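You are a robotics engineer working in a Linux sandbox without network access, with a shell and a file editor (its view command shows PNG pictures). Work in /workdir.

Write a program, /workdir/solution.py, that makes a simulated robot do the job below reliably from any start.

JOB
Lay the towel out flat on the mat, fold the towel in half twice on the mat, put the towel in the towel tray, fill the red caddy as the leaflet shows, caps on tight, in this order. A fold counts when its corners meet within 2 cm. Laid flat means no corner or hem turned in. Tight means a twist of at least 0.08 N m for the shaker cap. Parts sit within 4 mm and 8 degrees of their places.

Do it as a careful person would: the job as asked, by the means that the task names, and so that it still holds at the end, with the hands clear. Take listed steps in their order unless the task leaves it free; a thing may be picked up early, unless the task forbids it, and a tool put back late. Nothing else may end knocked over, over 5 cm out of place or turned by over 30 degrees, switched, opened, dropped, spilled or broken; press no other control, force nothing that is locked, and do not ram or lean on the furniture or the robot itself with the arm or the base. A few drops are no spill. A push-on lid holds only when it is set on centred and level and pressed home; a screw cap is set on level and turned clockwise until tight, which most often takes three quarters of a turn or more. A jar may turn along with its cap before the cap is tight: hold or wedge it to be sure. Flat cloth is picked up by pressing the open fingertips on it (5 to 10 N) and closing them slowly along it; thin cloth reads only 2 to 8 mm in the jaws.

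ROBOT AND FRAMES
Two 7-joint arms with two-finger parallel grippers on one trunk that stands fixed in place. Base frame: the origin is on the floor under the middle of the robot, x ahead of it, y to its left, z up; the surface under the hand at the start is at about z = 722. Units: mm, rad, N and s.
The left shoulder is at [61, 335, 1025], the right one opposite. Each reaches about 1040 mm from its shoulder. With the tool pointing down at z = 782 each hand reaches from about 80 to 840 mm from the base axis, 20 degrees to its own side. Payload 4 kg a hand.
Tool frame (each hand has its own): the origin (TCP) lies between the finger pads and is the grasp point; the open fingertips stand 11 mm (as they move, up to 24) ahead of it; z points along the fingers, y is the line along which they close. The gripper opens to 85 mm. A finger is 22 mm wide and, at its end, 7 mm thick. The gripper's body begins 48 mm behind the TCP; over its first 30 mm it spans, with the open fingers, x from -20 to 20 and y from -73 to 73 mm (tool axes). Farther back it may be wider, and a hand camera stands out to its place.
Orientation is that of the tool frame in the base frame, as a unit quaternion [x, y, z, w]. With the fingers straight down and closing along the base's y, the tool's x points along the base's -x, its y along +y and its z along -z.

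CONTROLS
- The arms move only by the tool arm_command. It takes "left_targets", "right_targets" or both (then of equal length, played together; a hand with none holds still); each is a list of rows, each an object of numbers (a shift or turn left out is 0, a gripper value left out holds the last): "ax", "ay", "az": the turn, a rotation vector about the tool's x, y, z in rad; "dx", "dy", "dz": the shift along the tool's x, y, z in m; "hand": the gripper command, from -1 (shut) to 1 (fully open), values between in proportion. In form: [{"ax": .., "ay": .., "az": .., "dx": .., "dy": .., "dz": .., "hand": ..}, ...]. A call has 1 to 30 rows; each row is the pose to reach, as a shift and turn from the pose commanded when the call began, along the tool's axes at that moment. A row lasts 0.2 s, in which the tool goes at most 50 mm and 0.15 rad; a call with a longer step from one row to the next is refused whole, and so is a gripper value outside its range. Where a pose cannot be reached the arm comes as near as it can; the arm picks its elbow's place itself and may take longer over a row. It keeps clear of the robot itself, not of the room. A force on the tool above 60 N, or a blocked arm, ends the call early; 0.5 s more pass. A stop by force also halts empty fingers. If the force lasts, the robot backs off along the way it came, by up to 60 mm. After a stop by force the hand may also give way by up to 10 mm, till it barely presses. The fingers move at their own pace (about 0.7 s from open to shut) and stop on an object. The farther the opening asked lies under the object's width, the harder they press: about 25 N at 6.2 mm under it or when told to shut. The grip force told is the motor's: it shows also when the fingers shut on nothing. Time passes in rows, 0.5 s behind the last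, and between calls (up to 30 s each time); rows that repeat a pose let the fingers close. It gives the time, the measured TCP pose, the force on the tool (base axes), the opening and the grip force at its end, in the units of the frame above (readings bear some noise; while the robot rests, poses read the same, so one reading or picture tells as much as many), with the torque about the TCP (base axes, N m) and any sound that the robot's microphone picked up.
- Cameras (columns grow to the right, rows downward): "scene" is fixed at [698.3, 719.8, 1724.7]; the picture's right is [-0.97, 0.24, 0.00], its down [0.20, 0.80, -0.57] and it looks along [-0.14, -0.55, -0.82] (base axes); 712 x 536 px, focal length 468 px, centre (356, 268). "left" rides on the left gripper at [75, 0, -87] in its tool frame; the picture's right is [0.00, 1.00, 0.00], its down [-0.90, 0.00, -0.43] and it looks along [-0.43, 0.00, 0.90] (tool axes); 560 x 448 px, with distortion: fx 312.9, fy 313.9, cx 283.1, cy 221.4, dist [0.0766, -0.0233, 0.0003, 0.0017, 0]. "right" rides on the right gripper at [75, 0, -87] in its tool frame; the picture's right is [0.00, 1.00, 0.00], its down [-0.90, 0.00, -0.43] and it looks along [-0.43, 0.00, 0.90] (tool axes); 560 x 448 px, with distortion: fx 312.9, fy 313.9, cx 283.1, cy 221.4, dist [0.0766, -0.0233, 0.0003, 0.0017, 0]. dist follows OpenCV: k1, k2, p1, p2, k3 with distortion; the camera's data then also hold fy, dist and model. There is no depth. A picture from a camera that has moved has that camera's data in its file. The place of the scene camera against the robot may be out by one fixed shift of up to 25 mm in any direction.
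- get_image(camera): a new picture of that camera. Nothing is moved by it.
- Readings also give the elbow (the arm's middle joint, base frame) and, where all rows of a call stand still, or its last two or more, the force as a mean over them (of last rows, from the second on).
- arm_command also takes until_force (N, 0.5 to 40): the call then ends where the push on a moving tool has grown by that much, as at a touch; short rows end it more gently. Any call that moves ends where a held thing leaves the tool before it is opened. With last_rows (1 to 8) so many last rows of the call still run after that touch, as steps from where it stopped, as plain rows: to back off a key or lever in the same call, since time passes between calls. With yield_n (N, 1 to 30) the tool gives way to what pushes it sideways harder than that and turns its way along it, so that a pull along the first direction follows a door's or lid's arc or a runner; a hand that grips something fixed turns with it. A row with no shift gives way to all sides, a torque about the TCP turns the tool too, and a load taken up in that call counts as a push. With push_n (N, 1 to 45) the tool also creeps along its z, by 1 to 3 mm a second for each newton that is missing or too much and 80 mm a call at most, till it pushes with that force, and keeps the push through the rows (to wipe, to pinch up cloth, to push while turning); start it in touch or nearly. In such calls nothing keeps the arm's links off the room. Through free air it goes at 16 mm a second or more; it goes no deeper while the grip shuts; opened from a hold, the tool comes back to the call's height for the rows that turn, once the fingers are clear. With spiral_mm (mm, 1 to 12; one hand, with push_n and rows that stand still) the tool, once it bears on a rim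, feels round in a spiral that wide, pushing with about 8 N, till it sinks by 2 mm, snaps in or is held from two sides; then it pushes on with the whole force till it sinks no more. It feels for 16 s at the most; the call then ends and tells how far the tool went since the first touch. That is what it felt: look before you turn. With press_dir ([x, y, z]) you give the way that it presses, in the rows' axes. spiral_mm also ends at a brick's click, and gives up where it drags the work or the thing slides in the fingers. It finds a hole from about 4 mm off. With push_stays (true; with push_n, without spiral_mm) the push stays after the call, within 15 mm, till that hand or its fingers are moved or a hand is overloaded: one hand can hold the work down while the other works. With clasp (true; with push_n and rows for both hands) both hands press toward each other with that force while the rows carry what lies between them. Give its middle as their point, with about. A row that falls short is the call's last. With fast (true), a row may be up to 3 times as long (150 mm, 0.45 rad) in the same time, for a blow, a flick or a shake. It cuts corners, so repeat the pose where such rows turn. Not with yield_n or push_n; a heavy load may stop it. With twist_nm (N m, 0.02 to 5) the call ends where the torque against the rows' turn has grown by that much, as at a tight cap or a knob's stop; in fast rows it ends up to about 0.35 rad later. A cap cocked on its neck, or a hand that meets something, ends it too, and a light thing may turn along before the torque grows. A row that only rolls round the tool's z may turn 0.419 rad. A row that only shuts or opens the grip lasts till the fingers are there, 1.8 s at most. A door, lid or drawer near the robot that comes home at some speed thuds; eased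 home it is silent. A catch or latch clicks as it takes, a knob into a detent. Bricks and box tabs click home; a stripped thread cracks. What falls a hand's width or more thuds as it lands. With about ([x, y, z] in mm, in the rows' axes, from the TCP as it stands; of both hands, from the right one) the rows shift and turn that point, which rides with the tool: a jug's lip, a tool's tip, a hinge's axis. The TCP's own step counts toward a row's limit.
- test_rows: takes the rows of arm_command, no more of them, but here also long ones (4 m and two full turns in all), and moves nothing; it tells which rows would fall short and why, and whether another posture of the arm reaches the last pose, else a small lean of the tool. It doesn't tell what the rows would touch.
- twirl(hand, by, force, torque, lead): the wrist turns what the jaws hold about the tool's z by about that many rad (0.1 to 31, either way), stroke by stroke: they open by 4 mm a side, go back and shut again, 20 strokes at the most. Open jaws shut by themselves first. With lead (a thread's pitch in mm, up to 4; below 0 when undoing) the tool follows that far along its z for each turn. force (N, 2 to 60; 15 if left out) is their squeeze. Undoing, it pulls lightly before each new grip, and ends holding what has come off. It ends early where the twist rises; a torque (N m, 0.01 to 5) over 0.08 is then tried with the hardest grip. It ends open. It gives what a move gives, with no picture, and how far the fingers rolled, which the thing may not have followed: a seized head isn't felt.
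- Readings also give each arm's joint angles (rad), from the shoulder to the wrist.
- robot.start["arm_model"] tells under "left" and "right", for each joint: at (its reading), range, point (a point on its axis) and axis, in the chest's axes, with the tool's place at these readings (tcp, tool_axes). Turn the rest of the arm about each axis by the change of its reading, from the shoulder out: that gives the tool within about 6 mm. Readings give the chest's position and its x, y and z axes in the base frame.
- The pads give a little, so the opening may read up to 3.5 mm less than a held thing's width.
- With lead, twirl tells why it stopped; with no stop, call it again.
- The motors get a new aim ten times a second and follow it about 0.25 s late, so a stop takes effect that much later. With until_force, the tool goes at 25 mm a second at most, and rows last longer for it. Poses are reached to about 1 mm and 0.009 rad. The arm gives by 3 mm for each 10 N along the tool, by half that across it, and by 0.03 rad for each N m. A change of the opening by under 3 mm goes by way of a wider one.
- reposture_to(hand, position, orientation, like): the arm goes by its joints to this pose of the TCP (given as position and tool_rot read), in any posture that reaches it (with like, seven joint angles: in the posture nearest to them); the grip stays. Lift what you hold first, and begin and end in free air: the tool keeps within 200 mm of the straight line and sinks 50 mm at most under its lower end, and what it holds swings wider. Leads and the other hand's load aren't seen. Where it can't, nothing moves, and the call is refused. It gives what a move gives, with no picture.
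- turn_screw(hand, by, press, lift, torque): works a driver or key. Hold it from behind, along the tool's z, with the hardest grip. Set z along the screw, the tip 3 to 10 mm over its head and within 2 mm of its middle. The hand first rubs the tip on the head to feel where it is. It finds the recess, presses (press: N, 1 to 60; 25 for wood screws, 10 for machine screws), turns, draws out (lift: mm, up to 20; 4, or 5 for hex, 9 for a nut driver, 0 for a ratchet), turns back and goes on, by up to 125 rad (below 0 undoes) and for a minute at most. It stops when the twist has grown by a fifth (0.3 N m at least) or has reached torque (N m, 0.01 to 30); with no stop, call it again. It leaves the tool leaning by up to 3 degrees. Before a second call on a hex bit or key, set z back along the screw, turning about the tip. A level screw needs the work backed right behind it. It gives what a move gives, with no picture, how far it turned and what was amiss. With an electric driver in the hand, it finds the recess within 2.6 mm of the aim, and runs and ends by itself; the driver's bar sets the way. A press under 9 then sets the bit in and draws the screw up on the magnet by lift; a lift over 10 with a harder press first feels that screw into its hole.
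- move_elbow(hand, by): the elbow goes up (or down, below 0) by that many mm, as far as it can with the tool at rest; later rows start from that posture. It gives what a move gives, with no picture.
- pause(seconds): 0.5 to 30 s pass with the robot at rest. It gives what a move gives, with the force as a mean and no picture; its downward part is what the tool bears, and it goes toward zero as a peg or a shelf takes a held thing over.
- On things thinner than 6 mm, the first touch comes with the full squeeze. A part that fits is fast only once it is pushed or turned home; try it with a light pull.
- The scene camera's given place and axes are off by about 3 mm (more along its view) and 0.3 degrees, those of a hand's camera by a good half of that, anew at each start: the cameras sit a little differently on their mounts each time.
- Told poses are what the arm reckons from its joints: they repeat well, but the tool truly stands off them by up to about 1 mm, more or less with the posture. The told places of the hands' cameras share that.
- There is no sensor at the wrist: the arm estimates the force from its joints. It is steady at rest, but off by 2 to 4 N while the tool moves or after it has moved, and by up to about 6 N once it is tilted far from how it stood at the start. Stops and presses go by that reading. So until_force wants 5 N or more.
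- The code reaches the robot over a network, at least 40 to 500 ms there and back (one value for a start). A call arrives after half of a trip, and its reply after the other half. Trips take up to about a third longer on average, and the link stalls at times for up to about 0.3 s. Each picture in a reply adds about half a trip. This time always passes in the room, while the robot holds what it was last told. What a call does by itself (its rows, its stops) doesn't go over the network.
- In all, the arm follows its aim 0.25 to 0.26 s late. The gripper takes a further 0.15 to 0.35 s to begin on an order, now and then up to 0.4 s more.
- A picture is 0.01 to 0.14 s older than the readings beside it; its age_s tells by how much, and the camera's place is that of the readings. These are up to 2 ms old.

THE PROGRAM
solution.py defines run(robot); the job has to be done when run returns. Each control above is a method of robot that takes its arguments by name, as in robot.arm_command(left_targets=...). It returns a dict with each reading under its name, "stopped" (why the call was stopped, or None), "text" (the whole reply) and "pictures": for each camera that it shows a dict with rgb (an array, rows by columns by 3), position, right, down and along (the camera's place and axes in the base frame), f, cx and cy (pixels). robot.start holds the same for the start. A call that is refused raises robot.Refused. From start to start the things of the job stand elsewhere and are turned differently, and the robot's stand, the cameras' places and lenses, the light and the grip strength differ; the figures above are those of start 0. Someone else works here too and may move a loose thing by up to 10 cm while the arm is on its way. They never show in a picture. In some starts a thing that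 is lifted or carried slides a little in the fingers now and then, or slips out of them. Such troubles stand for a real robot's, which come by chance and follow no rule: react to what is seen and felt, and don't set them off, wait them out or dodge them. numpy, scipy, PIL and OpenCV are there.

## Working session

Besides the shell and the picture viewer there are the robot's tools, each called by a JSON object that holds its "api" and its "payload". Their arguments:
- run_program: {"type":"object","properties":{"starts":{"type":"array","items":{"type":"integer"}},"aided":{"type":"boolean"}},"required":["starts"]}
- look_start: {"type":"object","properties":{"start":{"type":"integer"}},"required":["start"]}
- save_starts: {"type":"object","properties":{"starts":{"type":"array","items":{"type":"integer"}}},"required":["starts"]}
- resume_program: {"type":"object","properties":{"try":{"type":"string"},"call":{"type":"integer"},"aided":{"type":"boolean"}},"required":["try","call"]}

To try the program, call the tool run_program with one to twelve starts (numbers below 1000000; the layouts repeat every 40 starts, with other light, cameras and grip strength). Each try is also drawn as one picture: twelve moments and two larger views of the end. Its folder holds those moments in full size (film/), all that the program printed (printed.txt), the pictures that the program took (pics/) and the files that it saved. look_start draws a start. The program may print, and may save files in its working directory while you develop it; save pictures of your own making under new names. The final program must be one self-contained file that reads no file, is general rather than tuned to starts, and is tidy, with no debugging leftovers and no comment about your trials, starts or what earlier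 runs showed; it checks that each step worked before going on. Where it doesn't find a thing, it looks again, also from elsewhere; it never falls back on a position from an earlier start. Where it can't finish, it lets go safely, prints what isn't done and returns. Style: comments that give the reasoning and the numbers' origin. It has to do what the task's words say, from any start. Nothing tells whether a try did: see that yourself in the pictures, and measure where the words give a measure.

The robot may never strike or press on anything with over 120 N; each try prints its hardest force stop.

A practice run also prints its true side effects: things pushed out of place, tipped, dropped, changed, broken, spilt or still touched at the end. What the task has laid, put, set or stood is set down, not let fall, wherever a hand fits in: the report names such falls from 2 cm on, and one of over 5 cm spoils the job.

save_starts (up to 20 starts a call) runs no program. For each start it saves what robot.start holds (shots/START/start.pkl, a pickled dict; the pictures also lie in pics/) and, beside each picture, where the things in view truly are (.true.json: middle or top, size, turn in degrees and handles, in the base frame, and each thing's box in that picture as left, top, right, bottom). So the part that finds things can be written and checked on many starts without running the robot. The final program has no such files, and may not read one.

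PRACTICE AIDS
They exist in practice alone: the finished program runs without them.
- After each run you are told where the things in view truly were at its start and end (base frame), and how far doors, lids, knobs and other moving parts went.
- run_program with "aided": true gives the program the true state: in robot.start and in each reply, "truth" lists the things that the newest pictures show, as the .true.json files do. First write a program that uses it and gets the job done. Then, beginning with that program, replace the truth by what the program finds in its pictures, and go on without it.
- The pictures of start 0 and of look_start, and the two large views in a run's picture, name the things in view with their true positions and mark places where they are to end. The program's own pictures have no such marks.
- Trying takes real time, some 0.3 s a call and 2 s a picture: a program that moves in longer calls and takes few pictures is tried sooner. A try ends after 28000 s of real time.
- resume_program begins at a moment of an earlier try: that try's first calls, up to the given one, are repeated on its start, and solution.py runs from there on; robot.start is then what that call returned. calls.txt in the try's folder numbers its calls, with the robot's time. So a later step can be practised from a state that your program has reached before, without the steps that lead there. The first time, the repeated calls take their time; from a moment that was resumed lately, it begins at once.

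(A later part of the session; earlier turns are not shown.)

View /workdir/dev/a.png

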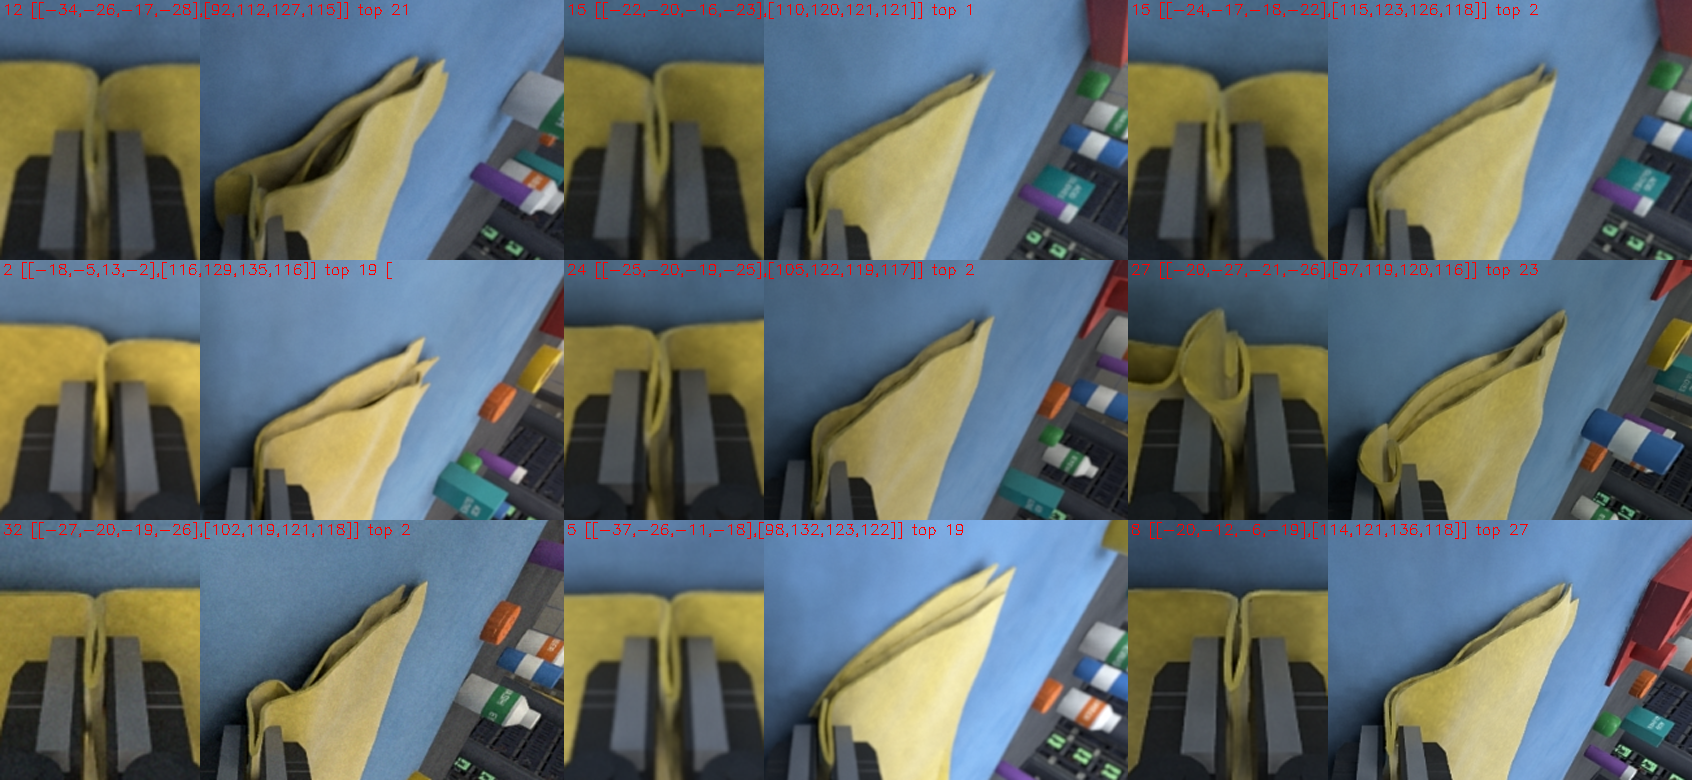

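```bash
cd /workdir; wc -l src/*.py; cat src/a_base.py
```

```text
   342 src/a_base.py
   140 src/b_view.py
    59 src/c_table.py
   584 src/d_towel.py
   174 src/e_shapes.py
    85 src/f_caddy.py
   493 src/g_kit.py
   130 src/z_run.py
  2007 total
import collections
import copy
import functools
import itertools

import numpy as np
import cv2
from scipy import ndimage
from scipy.optimize import least_squares
from scipy.spatial.transform import Rotation

HANDS = ("left", "right")
OTHER = {"left": "right", "right": "left"}
SIDE = {"left": 1.0, "right": -1.0}
UP = np.array([0.0, 0.0, 1.0])
AHEAD, LEFT = np.array([1.0, 0.0]), np.array([0.0, 1.0])
DOWN = np.diag([-1.0, 1.0, -1.0])   # fingers down, closing along y, camera toward the robot
MAT_Z = 722.0                       # the working surface, from the robot's description
TABLE_Z = 720.0                     # the mat is 2 mm thick
FULL_OPEN = 85.0
FINGERTIP = 24.0                    # how far the half-shut fingertips stand ahead of the TCP

# Sizes in mm, measured with the hands' cameras.
MAT_SIZE = np.array([540.0, 520.0])
TRAY_SIZE = np.array([280.0, 210.0])   # along the middle of its rim
TRAY_FLOOR, TRAY_TOP = 724.0, 746.0
TOWEL = (395.0, 295.0)
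PINCH_OPENING = 50.0                # a narrower pinch doesn't raise a ridge in flat cloth
CORNER_INSET = 13.0                 # a fingertip this far inside an edge lies wholly on the cloth
HANG_Z = 1430.0                     # hung from here by a corner, the towel leaves room for a hand below


class Setback(Exception):
    """A step didn't go as planned; the text says how. Whoever catches it looks again and starts over."""


def vec(*values):
    return np.array(values, float)


def norm(v):
    return float(np.linalg.norm(v))


def unit(v):
    return np.asarray(v, float) / max(norm(v), 1e-9)


def at(xy, z):
    return vec(xy[0], xy[1], z)


def heading(angle):
    return vec(np.cos(angle), np.sin(angle))


def angle_of(v):
    return float(np.arctan2(v[1], v[0]))


def left_of(v):
    return vec(-v[1], v[0])


def wrap(angle, period=2 * np.pi):
    return (angle + period / 2) % period - period / 2


def turn(rotvec):
    return Rotation.from_rotvec(rotvec).as_matrix()


def rotvec_of(matrix):
    return Rotation.from_matrix(matrix).as_rotvec()


def tool(yaw, lean=(0.0, 0.0)):
    """Orientation with the camera on the side `yaw`, the fingers swung from straight down
    toward the level direction `lean` by that vector's length (rad)."""
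    return turn([lean[1], -lean[0], 0.0]) @ turn([0.0, 0.0, yaw - np.pi]) @ DOWN


def yaw_and_lean(rot):
    """The inverse of tool()."""
    z = rot[:, 2]
    lean = unit(z[:2]) * np.arccos(np.clip(-z[2], -1.0, 1.0))
    upright = turn([lean[1], -lean[0], 0.0]).T @ rot
    return angle_of(upright[:, 0]), lean


def tips_ahead(opening):
    """The fingers swing on 57 mm links, so their tips come forward as they close."""
    return FINGERTIP - 13.0 * (opening / FULL_OPEN) ** 2.6


def hand_clearance(pos, rot, opening, points):
    """The least distance from the points to the hand, taken as boxes round the fingertips, the
    fingers, the body and the camera."""
    local = (points - pos) @ rot
    boxes = (((-11.0, -opening / 2 - 9.0, -12.0), (11.0, opening / 2 + 9.0, tips_ahead(opening))),
             ((-20.0, -opening / 2 - 30.0, -48.0), (20.0, opening / 2 + 30.0, -12.0)),
             ((-36.0, -73.0, -200.0), (36.0, 73.0, -48.0)), ((30.0, -35.0, -125.0), (100.0, 35.0, -65.0)))
    return min(np.linalg.norm(np.maximum(np.maximum(low - local, local - high), 0.0), axis=1).min(initial=1e3)
               for low, high in boxes)


class Kinematics:
    """One arm as shoulder ball, elbow hinge and wrist ball, built from the robot's own model."""

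    def __init__(self, start, hand):
        model = start["arm_model"][hand]
        chest, axes = vec(*start["chest position"]), np.array(start["chest axes"], float).T
        self.q0 = vec(*model["at"])
        self.limits = np.array(model["range"], float)
        self.points = np.array(model["point"], float) @ axes.T + chest
        self.axes = np.array([unit(a) for a in model["axis"]]) @ axes.T
        self.tcp0 = axes @ vec(*model["tcp"]) + chest
        self.rot0 = axes @ np.array(model["tool_axes"], float).T
        self.shoulder = self.points[1]
        self.upper = norm(self.points[3] - self.points[1])
        self.fore = norm(self.points[5] - self.points[3])
        self.hand_length = norm(self.tcp0 - self.points[5])

    def forward(self, q):
        """TCP, orientation, and the joints' points and axes at the angles q."""
        rot, shift, points, axes = np.eye(3), np.zeros(3), [], []
        steps = turn(self.axes * (q - self.q0)[:, None])
        for point, axis, step in zip(self.points, self.axes, steps):
            points.append(rot @ point + shift)
            axes.append(rot @ axis)
            shift = shift + rot @ (point - step @ point)
            rot = rot @ step
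        return rot @ self.tcp0 + shift, rot @ self.rot0, np.array(points), np.array(axes)

    def wrist(self, pos, rot):
        return pos - rot[:, 2] * self.hand_length

    def azimuth(self, pos, rot):
        return angle_of(self.wrist(pos, rot) - self.shoulder)

    def elbow(self, pos, rot):
        """The elbow at its highest place for this pose; None if the wrist is out of range."""
        line = self.wrist(pos, rot) - self.shoulder
        d = norm(line)
        if not 265.0 < d < self.upper + self.fore - 8.0:
            return None
        along = (d * d + self.upper ** 2 - self.fore ** 2) / (2 * d)
        rise = unit(UP - line * line[2] / (d * d))
        return self.shoulder + line * along / d + rise * np.sqrt(self.upper ** 2 - along ** 2)

    def wrist_angles(self, pos, rot):
        """The three wrist angles of the elbow-up posture, up to their signs; None if too far."""
        elbow = self.elbow(pos, rot)
        if elbow is None:
            return None
        fore = unit(self.wrist(pos, rot) - elbow)
        level = unit(np.cross(UP, self.wrist(pos, rot) - self.shoulder))
        hinge = unit(np.cross(fore, rot[:, 2]))
        outer = np.cross(rot[:, 2], hinge)
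        return vec(np.arctan2(np.cross(level, hinge) @ fore, level @ hinge),
                   np.arccos(np.clip(fore @ rot[:, 2], -1.0, 1.0)),
                   np.arctan2(np.cross(outer, rot[:, 0]) @ rot[:, 2], outer @ rot[:, 0]))

    def reaches(self, pos, rot, margin=0.1):
        """Whether the elbow-up posture takes this pose with the wrist inside its ranges."""
        angles = self.wrist_angles(pos, rot)
        return angles is not None and bool(np.all(np.abs(angles) < self.limits[4:, 1] - margin))

    def posture(self, pos, rot):
        """Joint angles for this pose with the elbow up and the arm not twisted."""
        elbow = self.elbow(pos, rot)

        def error(q):
            p, r, points, _ = self.forward(q)
            away = np.zeros(3) if elbow is None else (points[3] - elbow) * 0.1
            return np.r_[p - pos, 300.0 * rotvec_of(r @ rot.T), away]
        low, high = self.limits[:, 0] + 0.01, self.limits[:, 1] - 0.01
        seeds = [vec(self.azimuth(pos, rot), 0.5, 0.0, 1.5, 0.0, 1.0, roll) for roll in (0.0, -2.2, 2.2)]
        fits = [least_squares(error, np.clip(s, low, high), bounds=(low, high), max_nfev=40) for s in seeds]
        return min(fits, key=lambda fit: fit.cost).x


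class Arms:
    """Moves the two hands through poses given in the base frame."""

    def __init__(self, robot):
        self.robot = robot
        self.last = robot.start
        self.heard = ""     # the sounds that the moves have made
        self.kin = {h: Kinematics(robot.start, h) for h in HANDS}
        self.camera_error = {h: np.zeros(6) for h in HANDS}
        self.mount = {}     # each camera's place and axes in its tool frame, focal length, middle row
        for hand in HANDS:
            view, (pos, rot) = View(robot.start["pictures"][hand]), self.pose(hand)
            self.mount[hand] = (rot.T @ (view.origin - pos), view.axes @ rot, *view.matrix[1, 1:])

    def pose(self, hand):
        return (vec(*self.last[hand + "_position"]),
                Rotation.from_quat(self.last[hand + "_tool_rot"]).as_matrix())

    def pos(self, hand):
        return self.pose(hand)[0]

    def width(self, hand):
        return float(self.last[hand + "_grip_width"])

    def force(self, hand):
        return vec(*self.last[hand + "_contact_force"])

    def line(self, hand, pos, rot=None, step=45.0, start=None, rows=1):
        """Poses along a straight line. The last joint has a gap in its range where the camera
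        faces the shoulder, so the yaw goes the way round that does not cross it."""
        p0, r0 = start or self.pose(hand)
        rot = r0 if rot is None else rot
        pos = np.asarray(pos, float)
        (y0, l0), (y1, l1) = yaw_and_lean(r0), yaw_and_lean(rot)

        def poses(spin):
            swing = np.hypot(spin, norm(l1 - l0)) + 0.5 * min(abs(spin), norm(l1 - l0))
            n = int(max(rows, np.ceil(norm(pos - p0) / step), np.ceil(swing / 0.14)))
            return [(p0 + (pos - p0) * t, tool(y0 + spin * t, l0 + (l1 - l0) * t))
                    for t in np.arange(1, n + 1) / n]

        def widest_roll(path):
            angles = [self.kin[hand].wrist_angles(*p) for p in [(p0, r0)] + path]
            return max((abs(a[2]) for a in angles if a is not None), default=0.0)
        spin = wrap(y1 - y0)
        path = poses(spin)
        if abs(spin) > 0.5 and widest_roll(path) > 2.8:
            other = poses(spin - np.sign(spin) * 2 * np.pi)
            return other if widest_roll(other) < widest_roll(path) - 0.05 else path
        return path

    def route(self, hand, stops, step=45.0):
        """Lines through several (position, orientation) stops."""
        path = []
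        for pos, rot in stops:
            path += self.line(hand, pos, rot, step, path[-1] if path else None)
        return path

    def play(self, paths, grips=None, **options):
        """Runs one list of poses per hand, side by side. grips: opening in mm per hand, one value
        or one per row. Rows count from the measured pose, so that the arm's sag doesn't add up.
        Returns False if a call ended early."""
        n = max(len(p) for p in paths.values())
        for first in range(0, n, 30):
            call = {}
            for hand, path in paths.items():
                p0, r0 = self.pose(hand)
                rows = []
                for i in range(first, min(first + 30, n)):
                    pos, rot = path[min(i, len(path) - 1)]
                    values = np.r_[r0.T @ (pos - p0) / 1000.0, rotvec_of(r0.T @ rot)]
                    row = dict(zip(("dx", "dy", "dz", "ax", "ay", "az"), values.tolist()))
                    if grips and hand in grips:
                        widths = np.atleast_1d(grips[hand])
                        width = widths[min(i, len(widths) - 1)]
                        row["hand"] = float(np.clip(2.0 * width / FULL_OPEN - 1.0, -1.0, 1.0))
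                    rows.append(row)
                call[hand + "_targets"] = rows
            try:
                self.last = self.robot.arm_command(**call, **options)
            except self.robot.Refused as refusal:
                raise Setback("a move was refused: %s" % refusal)
            self.heard += "".join(line for line in self.last["text"].split("\n") if line.startswith("heard"))
            if self.last["stopped"] is not None or "out of reach" in self.last["text"]:
                return False
        return True

    def move(self, hand, pos, rot=None, grip=None, step=45.0, **options):
        return self.play({hand: self.line(hand, pos, rot, step)},
                         None if grip is None else {hand: grip}, **options)

    def move_both(self, goals, grips=None, step=45.0, **options):
        """Straight lines that begin and end together. goals: (position, orientation) per hand."""
        n = max(len(self.line(h, *g, step)) for h, g in goals.items())
        return self.play({h: self.line(h, *g, step, rows=n) for h, g in goals.items()}, grips, **options)

    def grip(self, hands, width, **options):
        hands = [hands] if isinstance(hands, str) else hands
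        return self.play({h: [self.pose(h)] for h in hands}, {h: width for h in hands}, **options)

    def pause(self, seconds=0.5):
        self.last = self.robot.pause(seconds=seconds)

    def picture(self, camera):
        return self.robot.get_image(camera=camera)["pictures"][camera]

    def look(self, hand):
        return View(self.picture(hand)).corrected(self.camera_error[hand])

    def settle_posture(self, hand):
        """Wide turns swing the elbow aside or flip the wrist, and later moves then run into a joint's
        end. The elbow is raised with the tool at rest. Unwinding the wrist swings the tool, so that
        is only done with an open hand high above the table."""
        pos, rot = self.pose(hand)
        elbow = self.kin[hand].elbow(pos, rot)
        if elbow is None:
            return
        if norm(elbow - vec(*self.last[hand + "_elbow"])) > 130.0:
            try:
                self.last = self.robot.move_elbow(hand=hand, by=elbow[2] - self.last[hand + "_elbow"][2])
            except self.robot.Refused:
                pass
        joints = self.last[hand + "_joint angles"]
        wound = abs(joints[2]) > 1.3 or (abs(joints[4]) > 2.2 and rot[2, 2] < -0.75)
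        if wound and pos[2] > 900.0 and self.width(hand) > FULL_OPEN - 3.0:
            self.reposture(hand, pos, rot)

    def reposture(self, hand, pos, rot):
        kin = self.kin[hand]
        like = kin.posture(pos, rot)
        try:
            self.last = self.robot.reposture_to(hand=hand, position=pos.tolist(), like=like.tolist(),
                                                orientation=Rotation.from_matrix(rot).as_quat().tolist())
        except self.robot.Refused:
            return False
        return True

    def travel(self, goals, grips=None):
        """Takes hands through free air. A hand that the straight line leaves short goes by its joints."""
        if not self.move_both(goals, grips):
            for hand, (pos, rot) in goals.items():
                if not self.move(hand, pos, rot) and not self.reposture(hand, pos, rot):
                    raise Setback("the %s hand can't get to %s" % (hand, np.round(pos)))
        for hand in goals:
            self.settle_posture(hand)

    def look_pose(self, hand, point, distance, yaw=None, row=150.0):
        """The pose, as upright as the arm's reach allows, in which the hand's camera has `point`
        that far away in the middle of this picture row (the fingers hide the rows below 255)."""
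        kin, (place, axes, focal, middle) = self.kin[hand], self.mount[hand]
        outward = unit((point - kin.shoulder)[:2])
        yaw = angle_of(outward) if yaw is None else yaw
        ray = unit(axes[2] + axes[1] * (row - middle) / focal)
        upright = heading(yaw) * np.arctan2(-ray[0], ray[2])
        for lean in sorted(np.arange(-0.6, 1.2, 0.05), key=abs):
            rot = tool(yaw, upright + outward * lean)
            pos = point - rot @ (place + ray * distance)
            if kin.reaches(pos, rot):
                return pos, rot
        raise Setback("the %s camera can't be aimed at %s" % (hand, np.round(point)))
```

```bash
cd /workdir; sed -n 1,420p src/d_towel.py
```

```text
class Outline:
    """The towel's border as one picture shows it, anticlockwise with a point every 2 mm."""

    def __init__(self, view, near=None, z=MAT_Z + 2.0):
        lines = [view.on_plane(c, z)[:, :2] for c in contours_of(yellowness(view.rgb), 300.0)]
        # The roll of hazard tape is yellow too, but covers less than half of this area.
        lines = [line for line in lines if abs(area_of(line)) > 6000.0
                 and (near is None or np.linalg.norm(line - near, axis=1).min() < 300.0)]
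        if not lines:
            raise Setback("the towel isn't in view")
        self.points = resampled(lines[0], 2.0)
        self.cut = view.hidden(view.project(np.c_[self.points, np.full(len(self.points), z)]))
        self.area = area_of(self.points)
        self.middle = self.points.mean(0)

    def tips(self):
        return [i for i in tips_of(self.points, 12, 2.25) if not self.cut[i]]

    def stretch(self, index, first, last):
        """The points from `first` to `last` mm along the border from point `index`; below 0 goes backward."""
        steps = np.arange(first, last, 2.0 * np.sign(last)) / 2.0
        return self.points[(index + steps.astype(int)) % len(self.points)]

    def marks(self):
        """Indices of the points farthest out toward the corners of the smallest enclosing rectangle."""
        along = np.radians(cv2.minAreaRect(self.points.astype(np.float32))[2])
        return [int(np.argmax(self.points @ heading(along + np.pi / 4 + k * np.pi / 2))) for k in range(4)]

    def quad(self):
        """The corners at which the lines along the four sides cross."""
        count, lines = len(self.points), []
        for a, b in zip(self.marks, np.roll(self.marks, -1)):
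            lines.append(fit_line(self.points[np.arange(a + 6, a + max((b - a) % count - 6, 12)) % count]))
        return np.array([crossing(lines[k - 1], lines[k]) for k in range(4)])

    def side(self, way, corners=None):
        """The two corners, anticlockwise, of the side that faces `way`."""
        corners = self.quad if corners is None else corners
        return max(zip(corners, np.roll(corners, -1, 0)), key=lambda ends: -left_of(unit(ends[1] - ends[0])) @ way)

    def size(self):
        """The lengths of the two sides along x and of the two along y."""
        return [[norm(np.subtract(*self.side(way * sign))) for sign in (1.0, -1.0)] for way in (LEFT, AHEAD)]

    def flaw(self, way):
        """The widest gap between the quad and the border on the half that faces `way`. A corner or a
        hem that is turned in leaves one."""
        frame = resampled(np.repeat(self.quad, 3, 0), 3.0)
        frame = np.vstack([frame, self.quad])
        frame = frame[(frame - self.middle) @ way > 0.0]
        return float(np.linalg.norm(frame[:, None] - self.points, axis=2).min(1).max())

    def mismatch(self, way, depth, width):
        """How far the corners of a towel that is folded toward `way` lie apart at the most. Folded
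        truly it is `depth` deep and `width` wide. A layer that reaches further does so at the other's
        cost, so that counts twice."""
        a, b = self.side(way)
        along = unit(b - a)
        across, deep = (self.points - (a + b) / 2) @ along, (self.points - a) @ left_of(along)
        sideways = max(np.ptp(across[deep > 0.7 * depth]) - width, 0.0) if deep.max() > 0.8 * depth else depth
        return max(float(np.hypot(2.0 * (deep[across * sign > 0.25 * width].max(initial=0.0) - depth), sideways))
                   for sign in (1.0, -1.0))


def inward(hand, lean):
    """Fingers swung toward the other arm and a little ahead, the camera outside and below."""
    way = -SIDE[hand] * 1.3
    return tool(way + np.pi, heading(way) * lean)


class Cloth:
    """What the hands do with cloth, wherever it lies."""

    def __init__(self, arms):
        self.arms = arms

    def tip(self, hand):
        pos, rot = self.arms.pose(hand)
        return pos + rot[:, 2] * FINGERTIP

    def holds(self, hand):
        return 0.6 < self.arms.width(hand) < 25.0       # empty jaws read up to 0.4 mm, a single layer about 1.5

    def check_hold(self, hands):
        for hand in hands:
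            if not self.holds(hand):
                raise Setback("the %s hand doesn't hold the towel" % hand)

    def holding(self, hand, tip, yaw, lean=(0.0, 0.0), way=None, room=0.0):
        """The pose with the fingertips' lower edge at `tip`; they are 22 mm wide. The fingers lean further
        along `way` (else away from the shoulder) as far as the reach demands, also `room` mm back along them."""
        kin = self.arms.kin[hand]
        way = unit((tip - kin.shoulder)[:2]) if way is None else way
        for more in sorted(np.arange(-1.3, 1.31, 0.05), key=abs):
            rot = tool(yaw, lean + way * more)
            pos = tip + UP * 11.0 * abs(rot[2, 0]) - rot[:, 2] * FINGERTIP
            if all(kin.reaches(pos - rot[:, 2] * back, rot) for back in (0.0, room)):
                return pos, rot
        raise Setback("the %s hand can't reach the towel at %s" % (hand, np.round(tip)))

    def pinching(self, hand, xy, yaw, splay=0.0, z=MAT_Z):
        """The pose for a pinch. The fingers lean only about the line they close along, so that both
        tips meet the mat."""
        return self.holding(hand, at(xy, z + 2.0), yaw, heading(yaw) * splay, heading(yaw), 60.0)

    def pinch(self, poses, shifts=None, opening=PINCH_OPENING, push=7.0):
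        """Presses open fingertips on the cloth and shuts them slowly. shifts: how a hand moves per mm
        that a finger closes."""
        arms, widths = self.arms, np.r_[opening, opening, np.linspace(opening, 0.0, 6), 0.0, 0.0]
        arms.travel({h: (p - r[:, 2] * 55.0, r) for h, (p, r) in poses.items()}, {h: opening for h in poses})
        if not arms.move_both({h: (p + UP * 10.0, r) for h, (p, r) in poses.items()}, step=5.0, until_force=14.0):
            raise Setback("the fingers met something hard above the towel")
        arms.move_both(poses, step=5.0)
        arms.play({h: [(at(p[:2] + (shifts[h] * (opening - w) / 2 if shifts else 0.0), arms.pos(h)[2]), r) for w in widths]
                   for h, (p, r) in poses.items()}, {h: widths for h in poses}, push_n=push)
        self.check_hold(poses)

    def scoop(self, hand, xy, inside, yaw, band, gap, drop, push):
        """Takes all layers at the edge point xy. The inner finger pins them `band` mm inside. The outer one
        starts `gap` mm outside, stays `drop` mm lower so that it slides on the mat, and pushes them up."""
        arms, opening = self.arms, band + gap

        def pose(width):
            tip = at(xy + inside * (band - width / 2), MAT_Z + 2.0 + drop / 2)
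            return self.holding(hand, tip, yaw, inside * min(drop / (width + 7.0), 0.18), heading(yaw), 60.0)
        pos, rot = pose(opening)
        arms.travel({hand: (pos + UP * 50.0, rot)}, {hand: opening})
        arms.move(hand, pos + UP * 7.0, step=8.0)
        arms.move(hand, pos, step=4.0)
        widths, z = np.r_[opening, opening, opening, np.linspace(opening, 0.0, 8), 0.0, 0.0], arms.pos(hand)[2]
        arms.play({hand: [(at(p, z), r) for p, r in map(pose, widths)]}, {hand: widths}, push_n=push)
        self.check_hold([hand])

    def scoop_edge(self, near, far, yaws, leans, *how):
        """Both hands take the ends of the edge that faces the tray, one behind the other. The near
        hand goes first and then leans out of the other's way."""
        along = unit(far - near)
        for hand, xy, yaw, lean in zip(HANDS, (near + along * 17.0, far - along * 20.0), yaws, leans):
            self.scoop(hand, xy, left_of(along), angle_of(along) + yaw, *how)
            self.sweep([{hand: self.holding(hand, self.tip(hand) + UP * 7.0, angle_of(along) + yaw, lean)}])

    def unpinch(self, shifts, slack):
        """The pinch backward: pressing on, the fingers spread the gathered cloth again and draw it
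        `slack` mm further."""
        arms, opening = self.arms, PINCH_OPENING + 4.0
        widths = np.r_[0.0, 0.0, 0.0, np.linspace(0.0, opening, 6), opening, opening]
        arms.play({h: [(arms.pos(h) + at(shift, 0.0) * w * (0.5 + slack / opening), arms.pose(h)[1]) for w in widths]
                   for h, shift in shifts.items()}, {h: widths for h in shifts}, push_n=5.0)

    def rise(self, hands, by):
        """Up, and back toward the shoulder where an outstretched arm has no room to go straight up."""
        arms, goals = self.arms, {}
        for hand in hands:
            pos, rot = arms.pose(hand)
            back = at(unit((arms.kin[hand].shoulder - pos)[:2]), 0.0)
            ends = [pos + UP * by + back * d for d in (0.0, 15.0, 30.0, 60.0, 90.0)]
            goals[hand] = (next((p for p in ends if arms.kin[hand].reaches(p, rot)), ends[-1]), rot)
        arms.move_both(goals)

    def sweep(self, stations, step=35.0):
        """The hands through stations (each a pose per hand) without a halt, in step, holding the towel."""
        arms, paths = self.arms, {h: [] for h in stations[0]}
        for station in stations:
            starts = {h: path[-1] if path else arms.pose(h) for h, path in paths.items()}
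            rows = max(len(arms.line(h, *station[h], step, starts[h])) for h in paths)
            for h in paths:
                paths[h] += arms.line(h, *station[h], step, starts[h], rows)
        if not arms.play(paths) and any(norm(arms.pos(h) - path[-1][0]) > 8.0 for h, path in paths.items()):
            raise Setback("the arms stopped short with the towel")
        self.check_hold(paths)

    def edge_carrier(self, way, leans):
        """A function that gives both hands' poses for a place of the held edge's middle and a height. The
        edge is turned square to `way` by the given share. leans(z): how each hand's fingers lean there."""
        half = (self.tip("left") - self.tip("right"))[:2] / 2
        spin = wrap(angle_of(left_of(way)) - angle_of(half), np.pi)
        yaws = {h: yaw_and_lean(self.arms.pose(h)[1])[0] for h in HANDS}

        def station(xy, z, share=1.0):
            spun = turn(UP * spin * share)[:2, :2]
            return {h: self.holding(h, at(xy + spun @ half * SIDE[h], MAT_Z + z), yaws[h] + spin * share, lean)
                    for h, lean in zip(HANDS, leans(z))}
        return station

    def between_tips(self):
        return (self.tip("left") + self.tip("right"))[:2] / 2

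    def lay_down(self, end, way, hang, leans, last):
        """Lifts the held fold till the towel hangs `hang` mm long, and lays it down traveling along `way`,
        so that the middle between the fingertips comes to `end`, `last` mm high. The way is 75 mm longer
        than the towel and begins shallow: that draws the hems out behind, where they would else curl under."""
        centre, station, first = self.between_tips(), self.edge_carrier(way, leans), end - way * (hang + 75.0)
        self.sweep([station(centre, 50.0, 0.0), station(centre, hang + 35.0, 0.0)], 30.0)
        self.sweep([station((centre + first) / 2, hang + 40.0, 0.5), station(first, hang + 22.0)], 30.0)
        self.sweep([station(first + way * 5.0, hang + 12.0), station(first + way * 90.0, hang - 35.0),
                    station(end - way * 58.0, 45.0), station(end - way * 30.0, last + 10.0)], 25.0)
        self.sweep([station(end - way * 19.0, last + 4.0), station(end - way * 8.0, last), station(end, last)], 8.0)
        return station

    def release(self, way, opening):
        """Opens while going on along `way`, so that the rear finger stays put and pushes no layer back."""
        arms, widths = self.arms, np.linspace(0.0, opening, 5)
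        arms.play({h: [(arms.pos(h) + at(way * w / 2, w / 10), arms.pose(h)[1]) for w in widths] for h in HANDS},
                  {h: widths for h in HANDS})
        self.rise(HANDS, 90.0)


class Towel(Cloth):
    """Spreads, folds and stows the towel with both hands."""

    def __init__(self, arms, mat):
        super().__init__(arms)
        self.mat = mat
        # Parts may stand on the mat's left, so the towel's lane runs along the mat's right edge.
        self.lane = mat[1] - MAT_SIZE[1] / 2 + TOWEL[1] / 2 + 20.0
        # Nearer than this the hands would crowd the trunk.
        self.near = max(mat[0] - MAT_SIZE[0] / 2 + 15.0, 317.0)
        self.place = vec(self.near + TOWEL[0] / 2, self.lane)   # the flat towel's middle
        self.hub = vec(590.0, self.lane)    # where both arms reach high and low
        self.tried = []

    def park(self, hand):
        return vec(430.0, self.lane + SIDE[hand] * 380.0, 1080.0), tool(0.0)

    def survey(self, centre, distance, hand="left", z=MAT_Z + 2.0):
        """The whole outline from above."""
        arms = self.arms
        for _ in range(3):
            # From the side the left camera has the towel's length across its picture.
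            yaw = 0.0 if hand == "right" else -np.pi / 2 if centre[1] < self.mat[1] else None
            arms.travel({hand: arms.look_pose(hand, at(centre, z), distance, yaw, 135.0),
                         OTHER[hand]: self.park(OTHER[hand])}, {h: FULL_OPEN for h in HANDS})
            outline = Outline(arms.look(hand), centre, z)
            if not outline.cut.any():
                break
            centre, distance = outline.middle, min(distance + 70.0, 640.0)
        return outline

    def find(self, near):
        """The towel's outline, looked for first where it should be and then all over the table."""
        for spot in (near, self.place, self.mat + (150.0, 130.0), self.mat + (-90.0, -330.0), self.mat + (0.0, 350.0)):
            try:
                return self.survey(spot, 430.0, z=MAT_Z + 13.0)
            except Setback:
                continue
        raise Setback("the towel is nowhere on the table")

    def put_down(self):
        """Lowers what the hands hold onto the near part of the lane and lets go."""
        arms, spot = self.arms, vec(self.near + 150.0, self.lane - 20.0)
        holders = [h for h in HANDS if self.holds(h)]
        if holders and min(arms.pos(h)[2] for h in holders) < MAT_Z + 90.0:
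            arms.grip(holders, 50.0)
            holders = []
        for hand in HANDS:
            if hand not in holders:
                if arms.pos(hand)[2] < 850.0:
                    self.rise([hand], 130.0)
                arms.travel({hand: self.park(hand)}, {hand: FULL_OPEN})
        if holders:
            half = np.clip(norm(arms.pos("left") - arms.pos("right")) / 2 - 10.0, 80.0, 170.0) * (len(holders) - 1)
            for xy, z in ((spot + AHEAD * 110.0, max(arms.pos(holders[0])[2] - 280.0, 880.0)), (spot, MAT_Z + 45.0)):
                arms.travel({h: self.holding(h, at(xy + LEFT * SIDE[h] * half, z), *yaw_and_lean(inward(h, 0.5)))
                             for h in holders})
            arms.grip(holders, 60.0)
            self.rise(holders, 130.0)
        return holders

    def shed(self, hand):
        """Cloth can catch in a gripper's linkage and then hangs on with the jaws open. Held high, it
        fills that hand's picture. The other hand pulls it off."""
        arms, other = self.arms, OTHER[hand]
        arms.travel({hand: (at(self.hub, HANG_Z - 60.0), inward(hand, 1.2)), other: self.park(other)}, {h: FULL_OPEN for h in HANDS})
        if arms.look(hand).towel_mask.mean() < 0.04:
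            return
        arms.travel({hand: (at(self.hub, HANG_Z), inward(hand, 1.2))})
        self.take_lowest_corner(other, HANG_Z - 400.0)
        for width, force in ((300.0, 30.0), (640.0, 22.0)):
            arms.move_both({h: (at(self.hub + vec(-40.0, SIDE[h] * width / 2), 1240.0), inward(h, 1.3)) for h in HANDS},
                           step=20.0, until_force=force)
        arms.travel({other: (at(self.hub, 1280.0), inward(other, 1.2)), hand: self.park(hand)})
        self.put_down()

    def let_go(self):
        """After a setback: the towel on the table and both hands free of it."""
        for hand in self.put_down():
            self.shed(hand)

    # From a heap to a towel held by a short edge.

    def lift_heap(self, outline, obstacles, floor=MAT_Z):
        """The left hand takes the heap near its rim, since a towel hung by its rim has one clearly
        lowest corner. Places where it has missed before count as worse."""
        arms, shoulder = self.arms, self.arms.kin["left"].shoulder[:2]
        inner = [p + left_of(unit(q - p)) * 22.0 for p, q in zip(outline.points[::4], np.roll(outline.points, -4, 0)[::4])]
        polygon = outline.points.astype(np.float32)
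        inner = [p for p in inner if cv2.pointPolygonTest(polygon, tuple(map(float, p)), True) > 19.0] or [outline.middle]

        def cost(xy):
            nearest = np.linalg.norm(obstacles[:, :2] - xy, axis=1).min(initial=1e3)
            return (norm(xy - shoulder) + 0.7 * abs(xy[1] - outline.middle[1]) + 3.0 * max(70.0 - nearest, 0.0)
                    + sum(200.0 for p in self.tried if norm(p - xy) < 45.0))
        for xy, aside in itertools.product(sorted(inner, key=cost), (0.0, 0.7, -0.7)):
            yaw = angle_of(xy - shoulder) + aside
            try:
                pos, rot = self.pinching("left", xy, yaw, z=floor)
            except Setback:
                continue
            if all(hand_clearance(pos - rot[:, 2] * back, rot, 60.0, obstacles) > 8.0 for back in (0.0, 40.0, 80.0)):
                break
        else:
            raise Setback("the hand has no room at the towel")
        self.tried.append(xy)
        arms.travel({"left": (pos - rot[:, 2] * 130.0, rot)}, {"left": 60.0})
        self.pinch({"left": (pos, rot)}, opening=60.0)
        # Up over the heap's middle, so that the towel peels off and sweeps over nothing beside it.
        middle = (xy + outline.middle) / 2
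        self.sweep([{"left": self.holding("left", at(p, z), yaw)} for p, z in
                    ((xy, 830.0), (middle, 980.0), (0.75 * middle + 0.25 * self.hub, 1180.0))])
        arms.travel({"left": (at(self.hub, HANG_Z), inward("left", 1.2))})
        self.check_hold(["left"])

    def lowest_point(self, views):
        """The towel's point that is lowest as seen from the line between the cameras: all pictures
        show that same point, so its place is sharp."""
        origin = views[0].origin
        level = at(unit(self.hub - origin[:2]), 0.0)

        def elevation(points):
            return (points[:, 2] - origin[2]) / ((points - origin) @ level)
        points = carve(views, grid(at(self.hub - 150.0, HANG_Z - 540.0), at(self.hub + 150.0, HANG_Z - 100.0), 4.0))
        if len(points) < 200:
            raise Setback("the hanging towel isn't in view")
        # Specks that hang free of the towel aren't part of it.
        cells = np.round((points - points.min(0)) / 4.0).astype(int)
        solid = np.zeros(cells.max(0) + 1, bool)
        solid[tuple(cells.T)] = True
        labels = ndimage.label(ndimage.binary_dilation(solid), np.ones((3, 3, 3)))[0][tuple(cells.T)]
        points = points[labels == np.argmax(np.bincount(labels))]
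        rough = points[np.argmin(elevation(points))]
        points = np.vstack([rough, carve(views, grid(rough - 21.0, rough + 21.0, 1.5))])
        return np.median(points[elevation(points) < elevation(points).min() + 0.008], axis=0)

    def lowest_corner(self, taker, guess):
        """Three pictures from side by side, with the camera a little under the corner."""
        arms, rot = self.arms, inward(taker, 1.5)
        camera_z = guess - 12.0
        for _ in range(3):
            views = []
            for side in (0.0, -70.0, 70.0):
                pos = at(self.hub, camera_z + 69.0) - rot[:, 2] * 190.0 + rot[:, 1] * side
                arms.travel({taker: (pos, rot)}, {taker: FULL_OPEN})
                views.append(arms.look(taker))
            try:
                tip = self.lowest_point(views)
            except Setback:     # a towel that is still folded hangs short
                camera_z, tip = min(camera_z + 130.0, HANG_Z - 150.0), None
                continue
            if -30.0 < tip[2] - camera_z < 45.0:
                break
            camera_z = max(tip[2] - (20.0 if tip[2] > camera_z else 40.0), 900.0)
        if tip is None:
            raise Setback("the hanging towel isn't in view")
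        return tip

    def take_lowest_corner(self, taker, guess):
        arms, rot = self.arms, inward(taker, 1.5)
        for attempt in range(3):
            tip = self.lowest_corner(taker, guess)
            guess = tip[2]
            goal = tip + UP * (15.0 + 3.0 * attempt) + rot[:, 2] * 3.0
            arms.play({taker: arms.route(taker, [(goal - rot[:, 2] * 100.0, rot), (goal, rot)], 30.0)})
            arms.grip(taker, 0.0)
            if self.holds(taker):
                return
            arms.move(taker, goal - rot[:, 2] * 100.0, grip=FULL_OPEN)
        raise Setback("the fingers missed the towel's lowest corner")

    def find_diagonal(self):
        """Hand over hand to the lowest corner, till the hands hold opposite corners. Those are 500 mm
        apart and the long edge is only 400, so the taut length tells. Returns a width just short of it."""
        arms, holder, guess = self.arms, "left", HANG_Z - 335.0

        def level(width):
            return {h: (at(self.hub + vec(-40.0, SIDE[h] * width / 2), 1220.0), inward(h, 0.8)) for h in HANDS}
        for handover in range(7):
            taker = OTHER[holder]
            self.take_lowest_corner(taker, guess)
            apart = norm(arms.pos("left") - arms.pos("right"))
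            # Level first, so that an end which is let go doesn't fall over the other hand.
            arms.move_both(level(max(apart - 15.0, 160.0)))
            # The first grip is a pinch beside the rim, which would leave its corner bunched.
            if handover and apart > 365.0 and all(self.holds(h) for h in HANDS):
                arms.move_both(level(520.0), step=7.0, until_force=6.0)
                width = norm(arms.pos("left") - arms.pos("right")) - 7.0
                if all(self.holds(h) for h in HANDS) and width > 440.0:
                    return width
            if not self.holds(taker):
                taker, holder = holder, taker
            arms.move_both(level(max(0.6 * apart, 160.0)))
            arms.grip(holder, 60.0)
            arms.travel({holder: (at(self.hub + vec(-60.0, SIDE[holder] * 280.0), 1120.0), inward(holder, 1.2)),
                         taker: (at(self.hub, HANG_Z), inward(taker, 1.2))})
            holder, guess = taker, HANG_Z - 418.0
            self.check_hold([holder])
        raise Setback("the hands didn't get to opposite corners")

    def corner_grasp(self, hand, tip, along, inside):
        """A pinch beside a corner, closing along the edge. The inner finger stays put while the outer
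        one gathers the corner, so the edge between the hands isn't strained."""
        xy = tip + (along + inside) * CORNER_INSET + along * (PINCH_OPENING / 2 - 4.0)
        yaw = wrap(angle_of(left_of(along)) + 0.8, np.pi) - 0.8     # about 0 or -pi/2
        # One behind the other, the near hand leans to pass under the far arm.
        return self.pinching(hand, xy, yaw, 0.4 if hand == "left" and yaw < -0.8 else 0.0)

    def change_to_edge(self, width):
```

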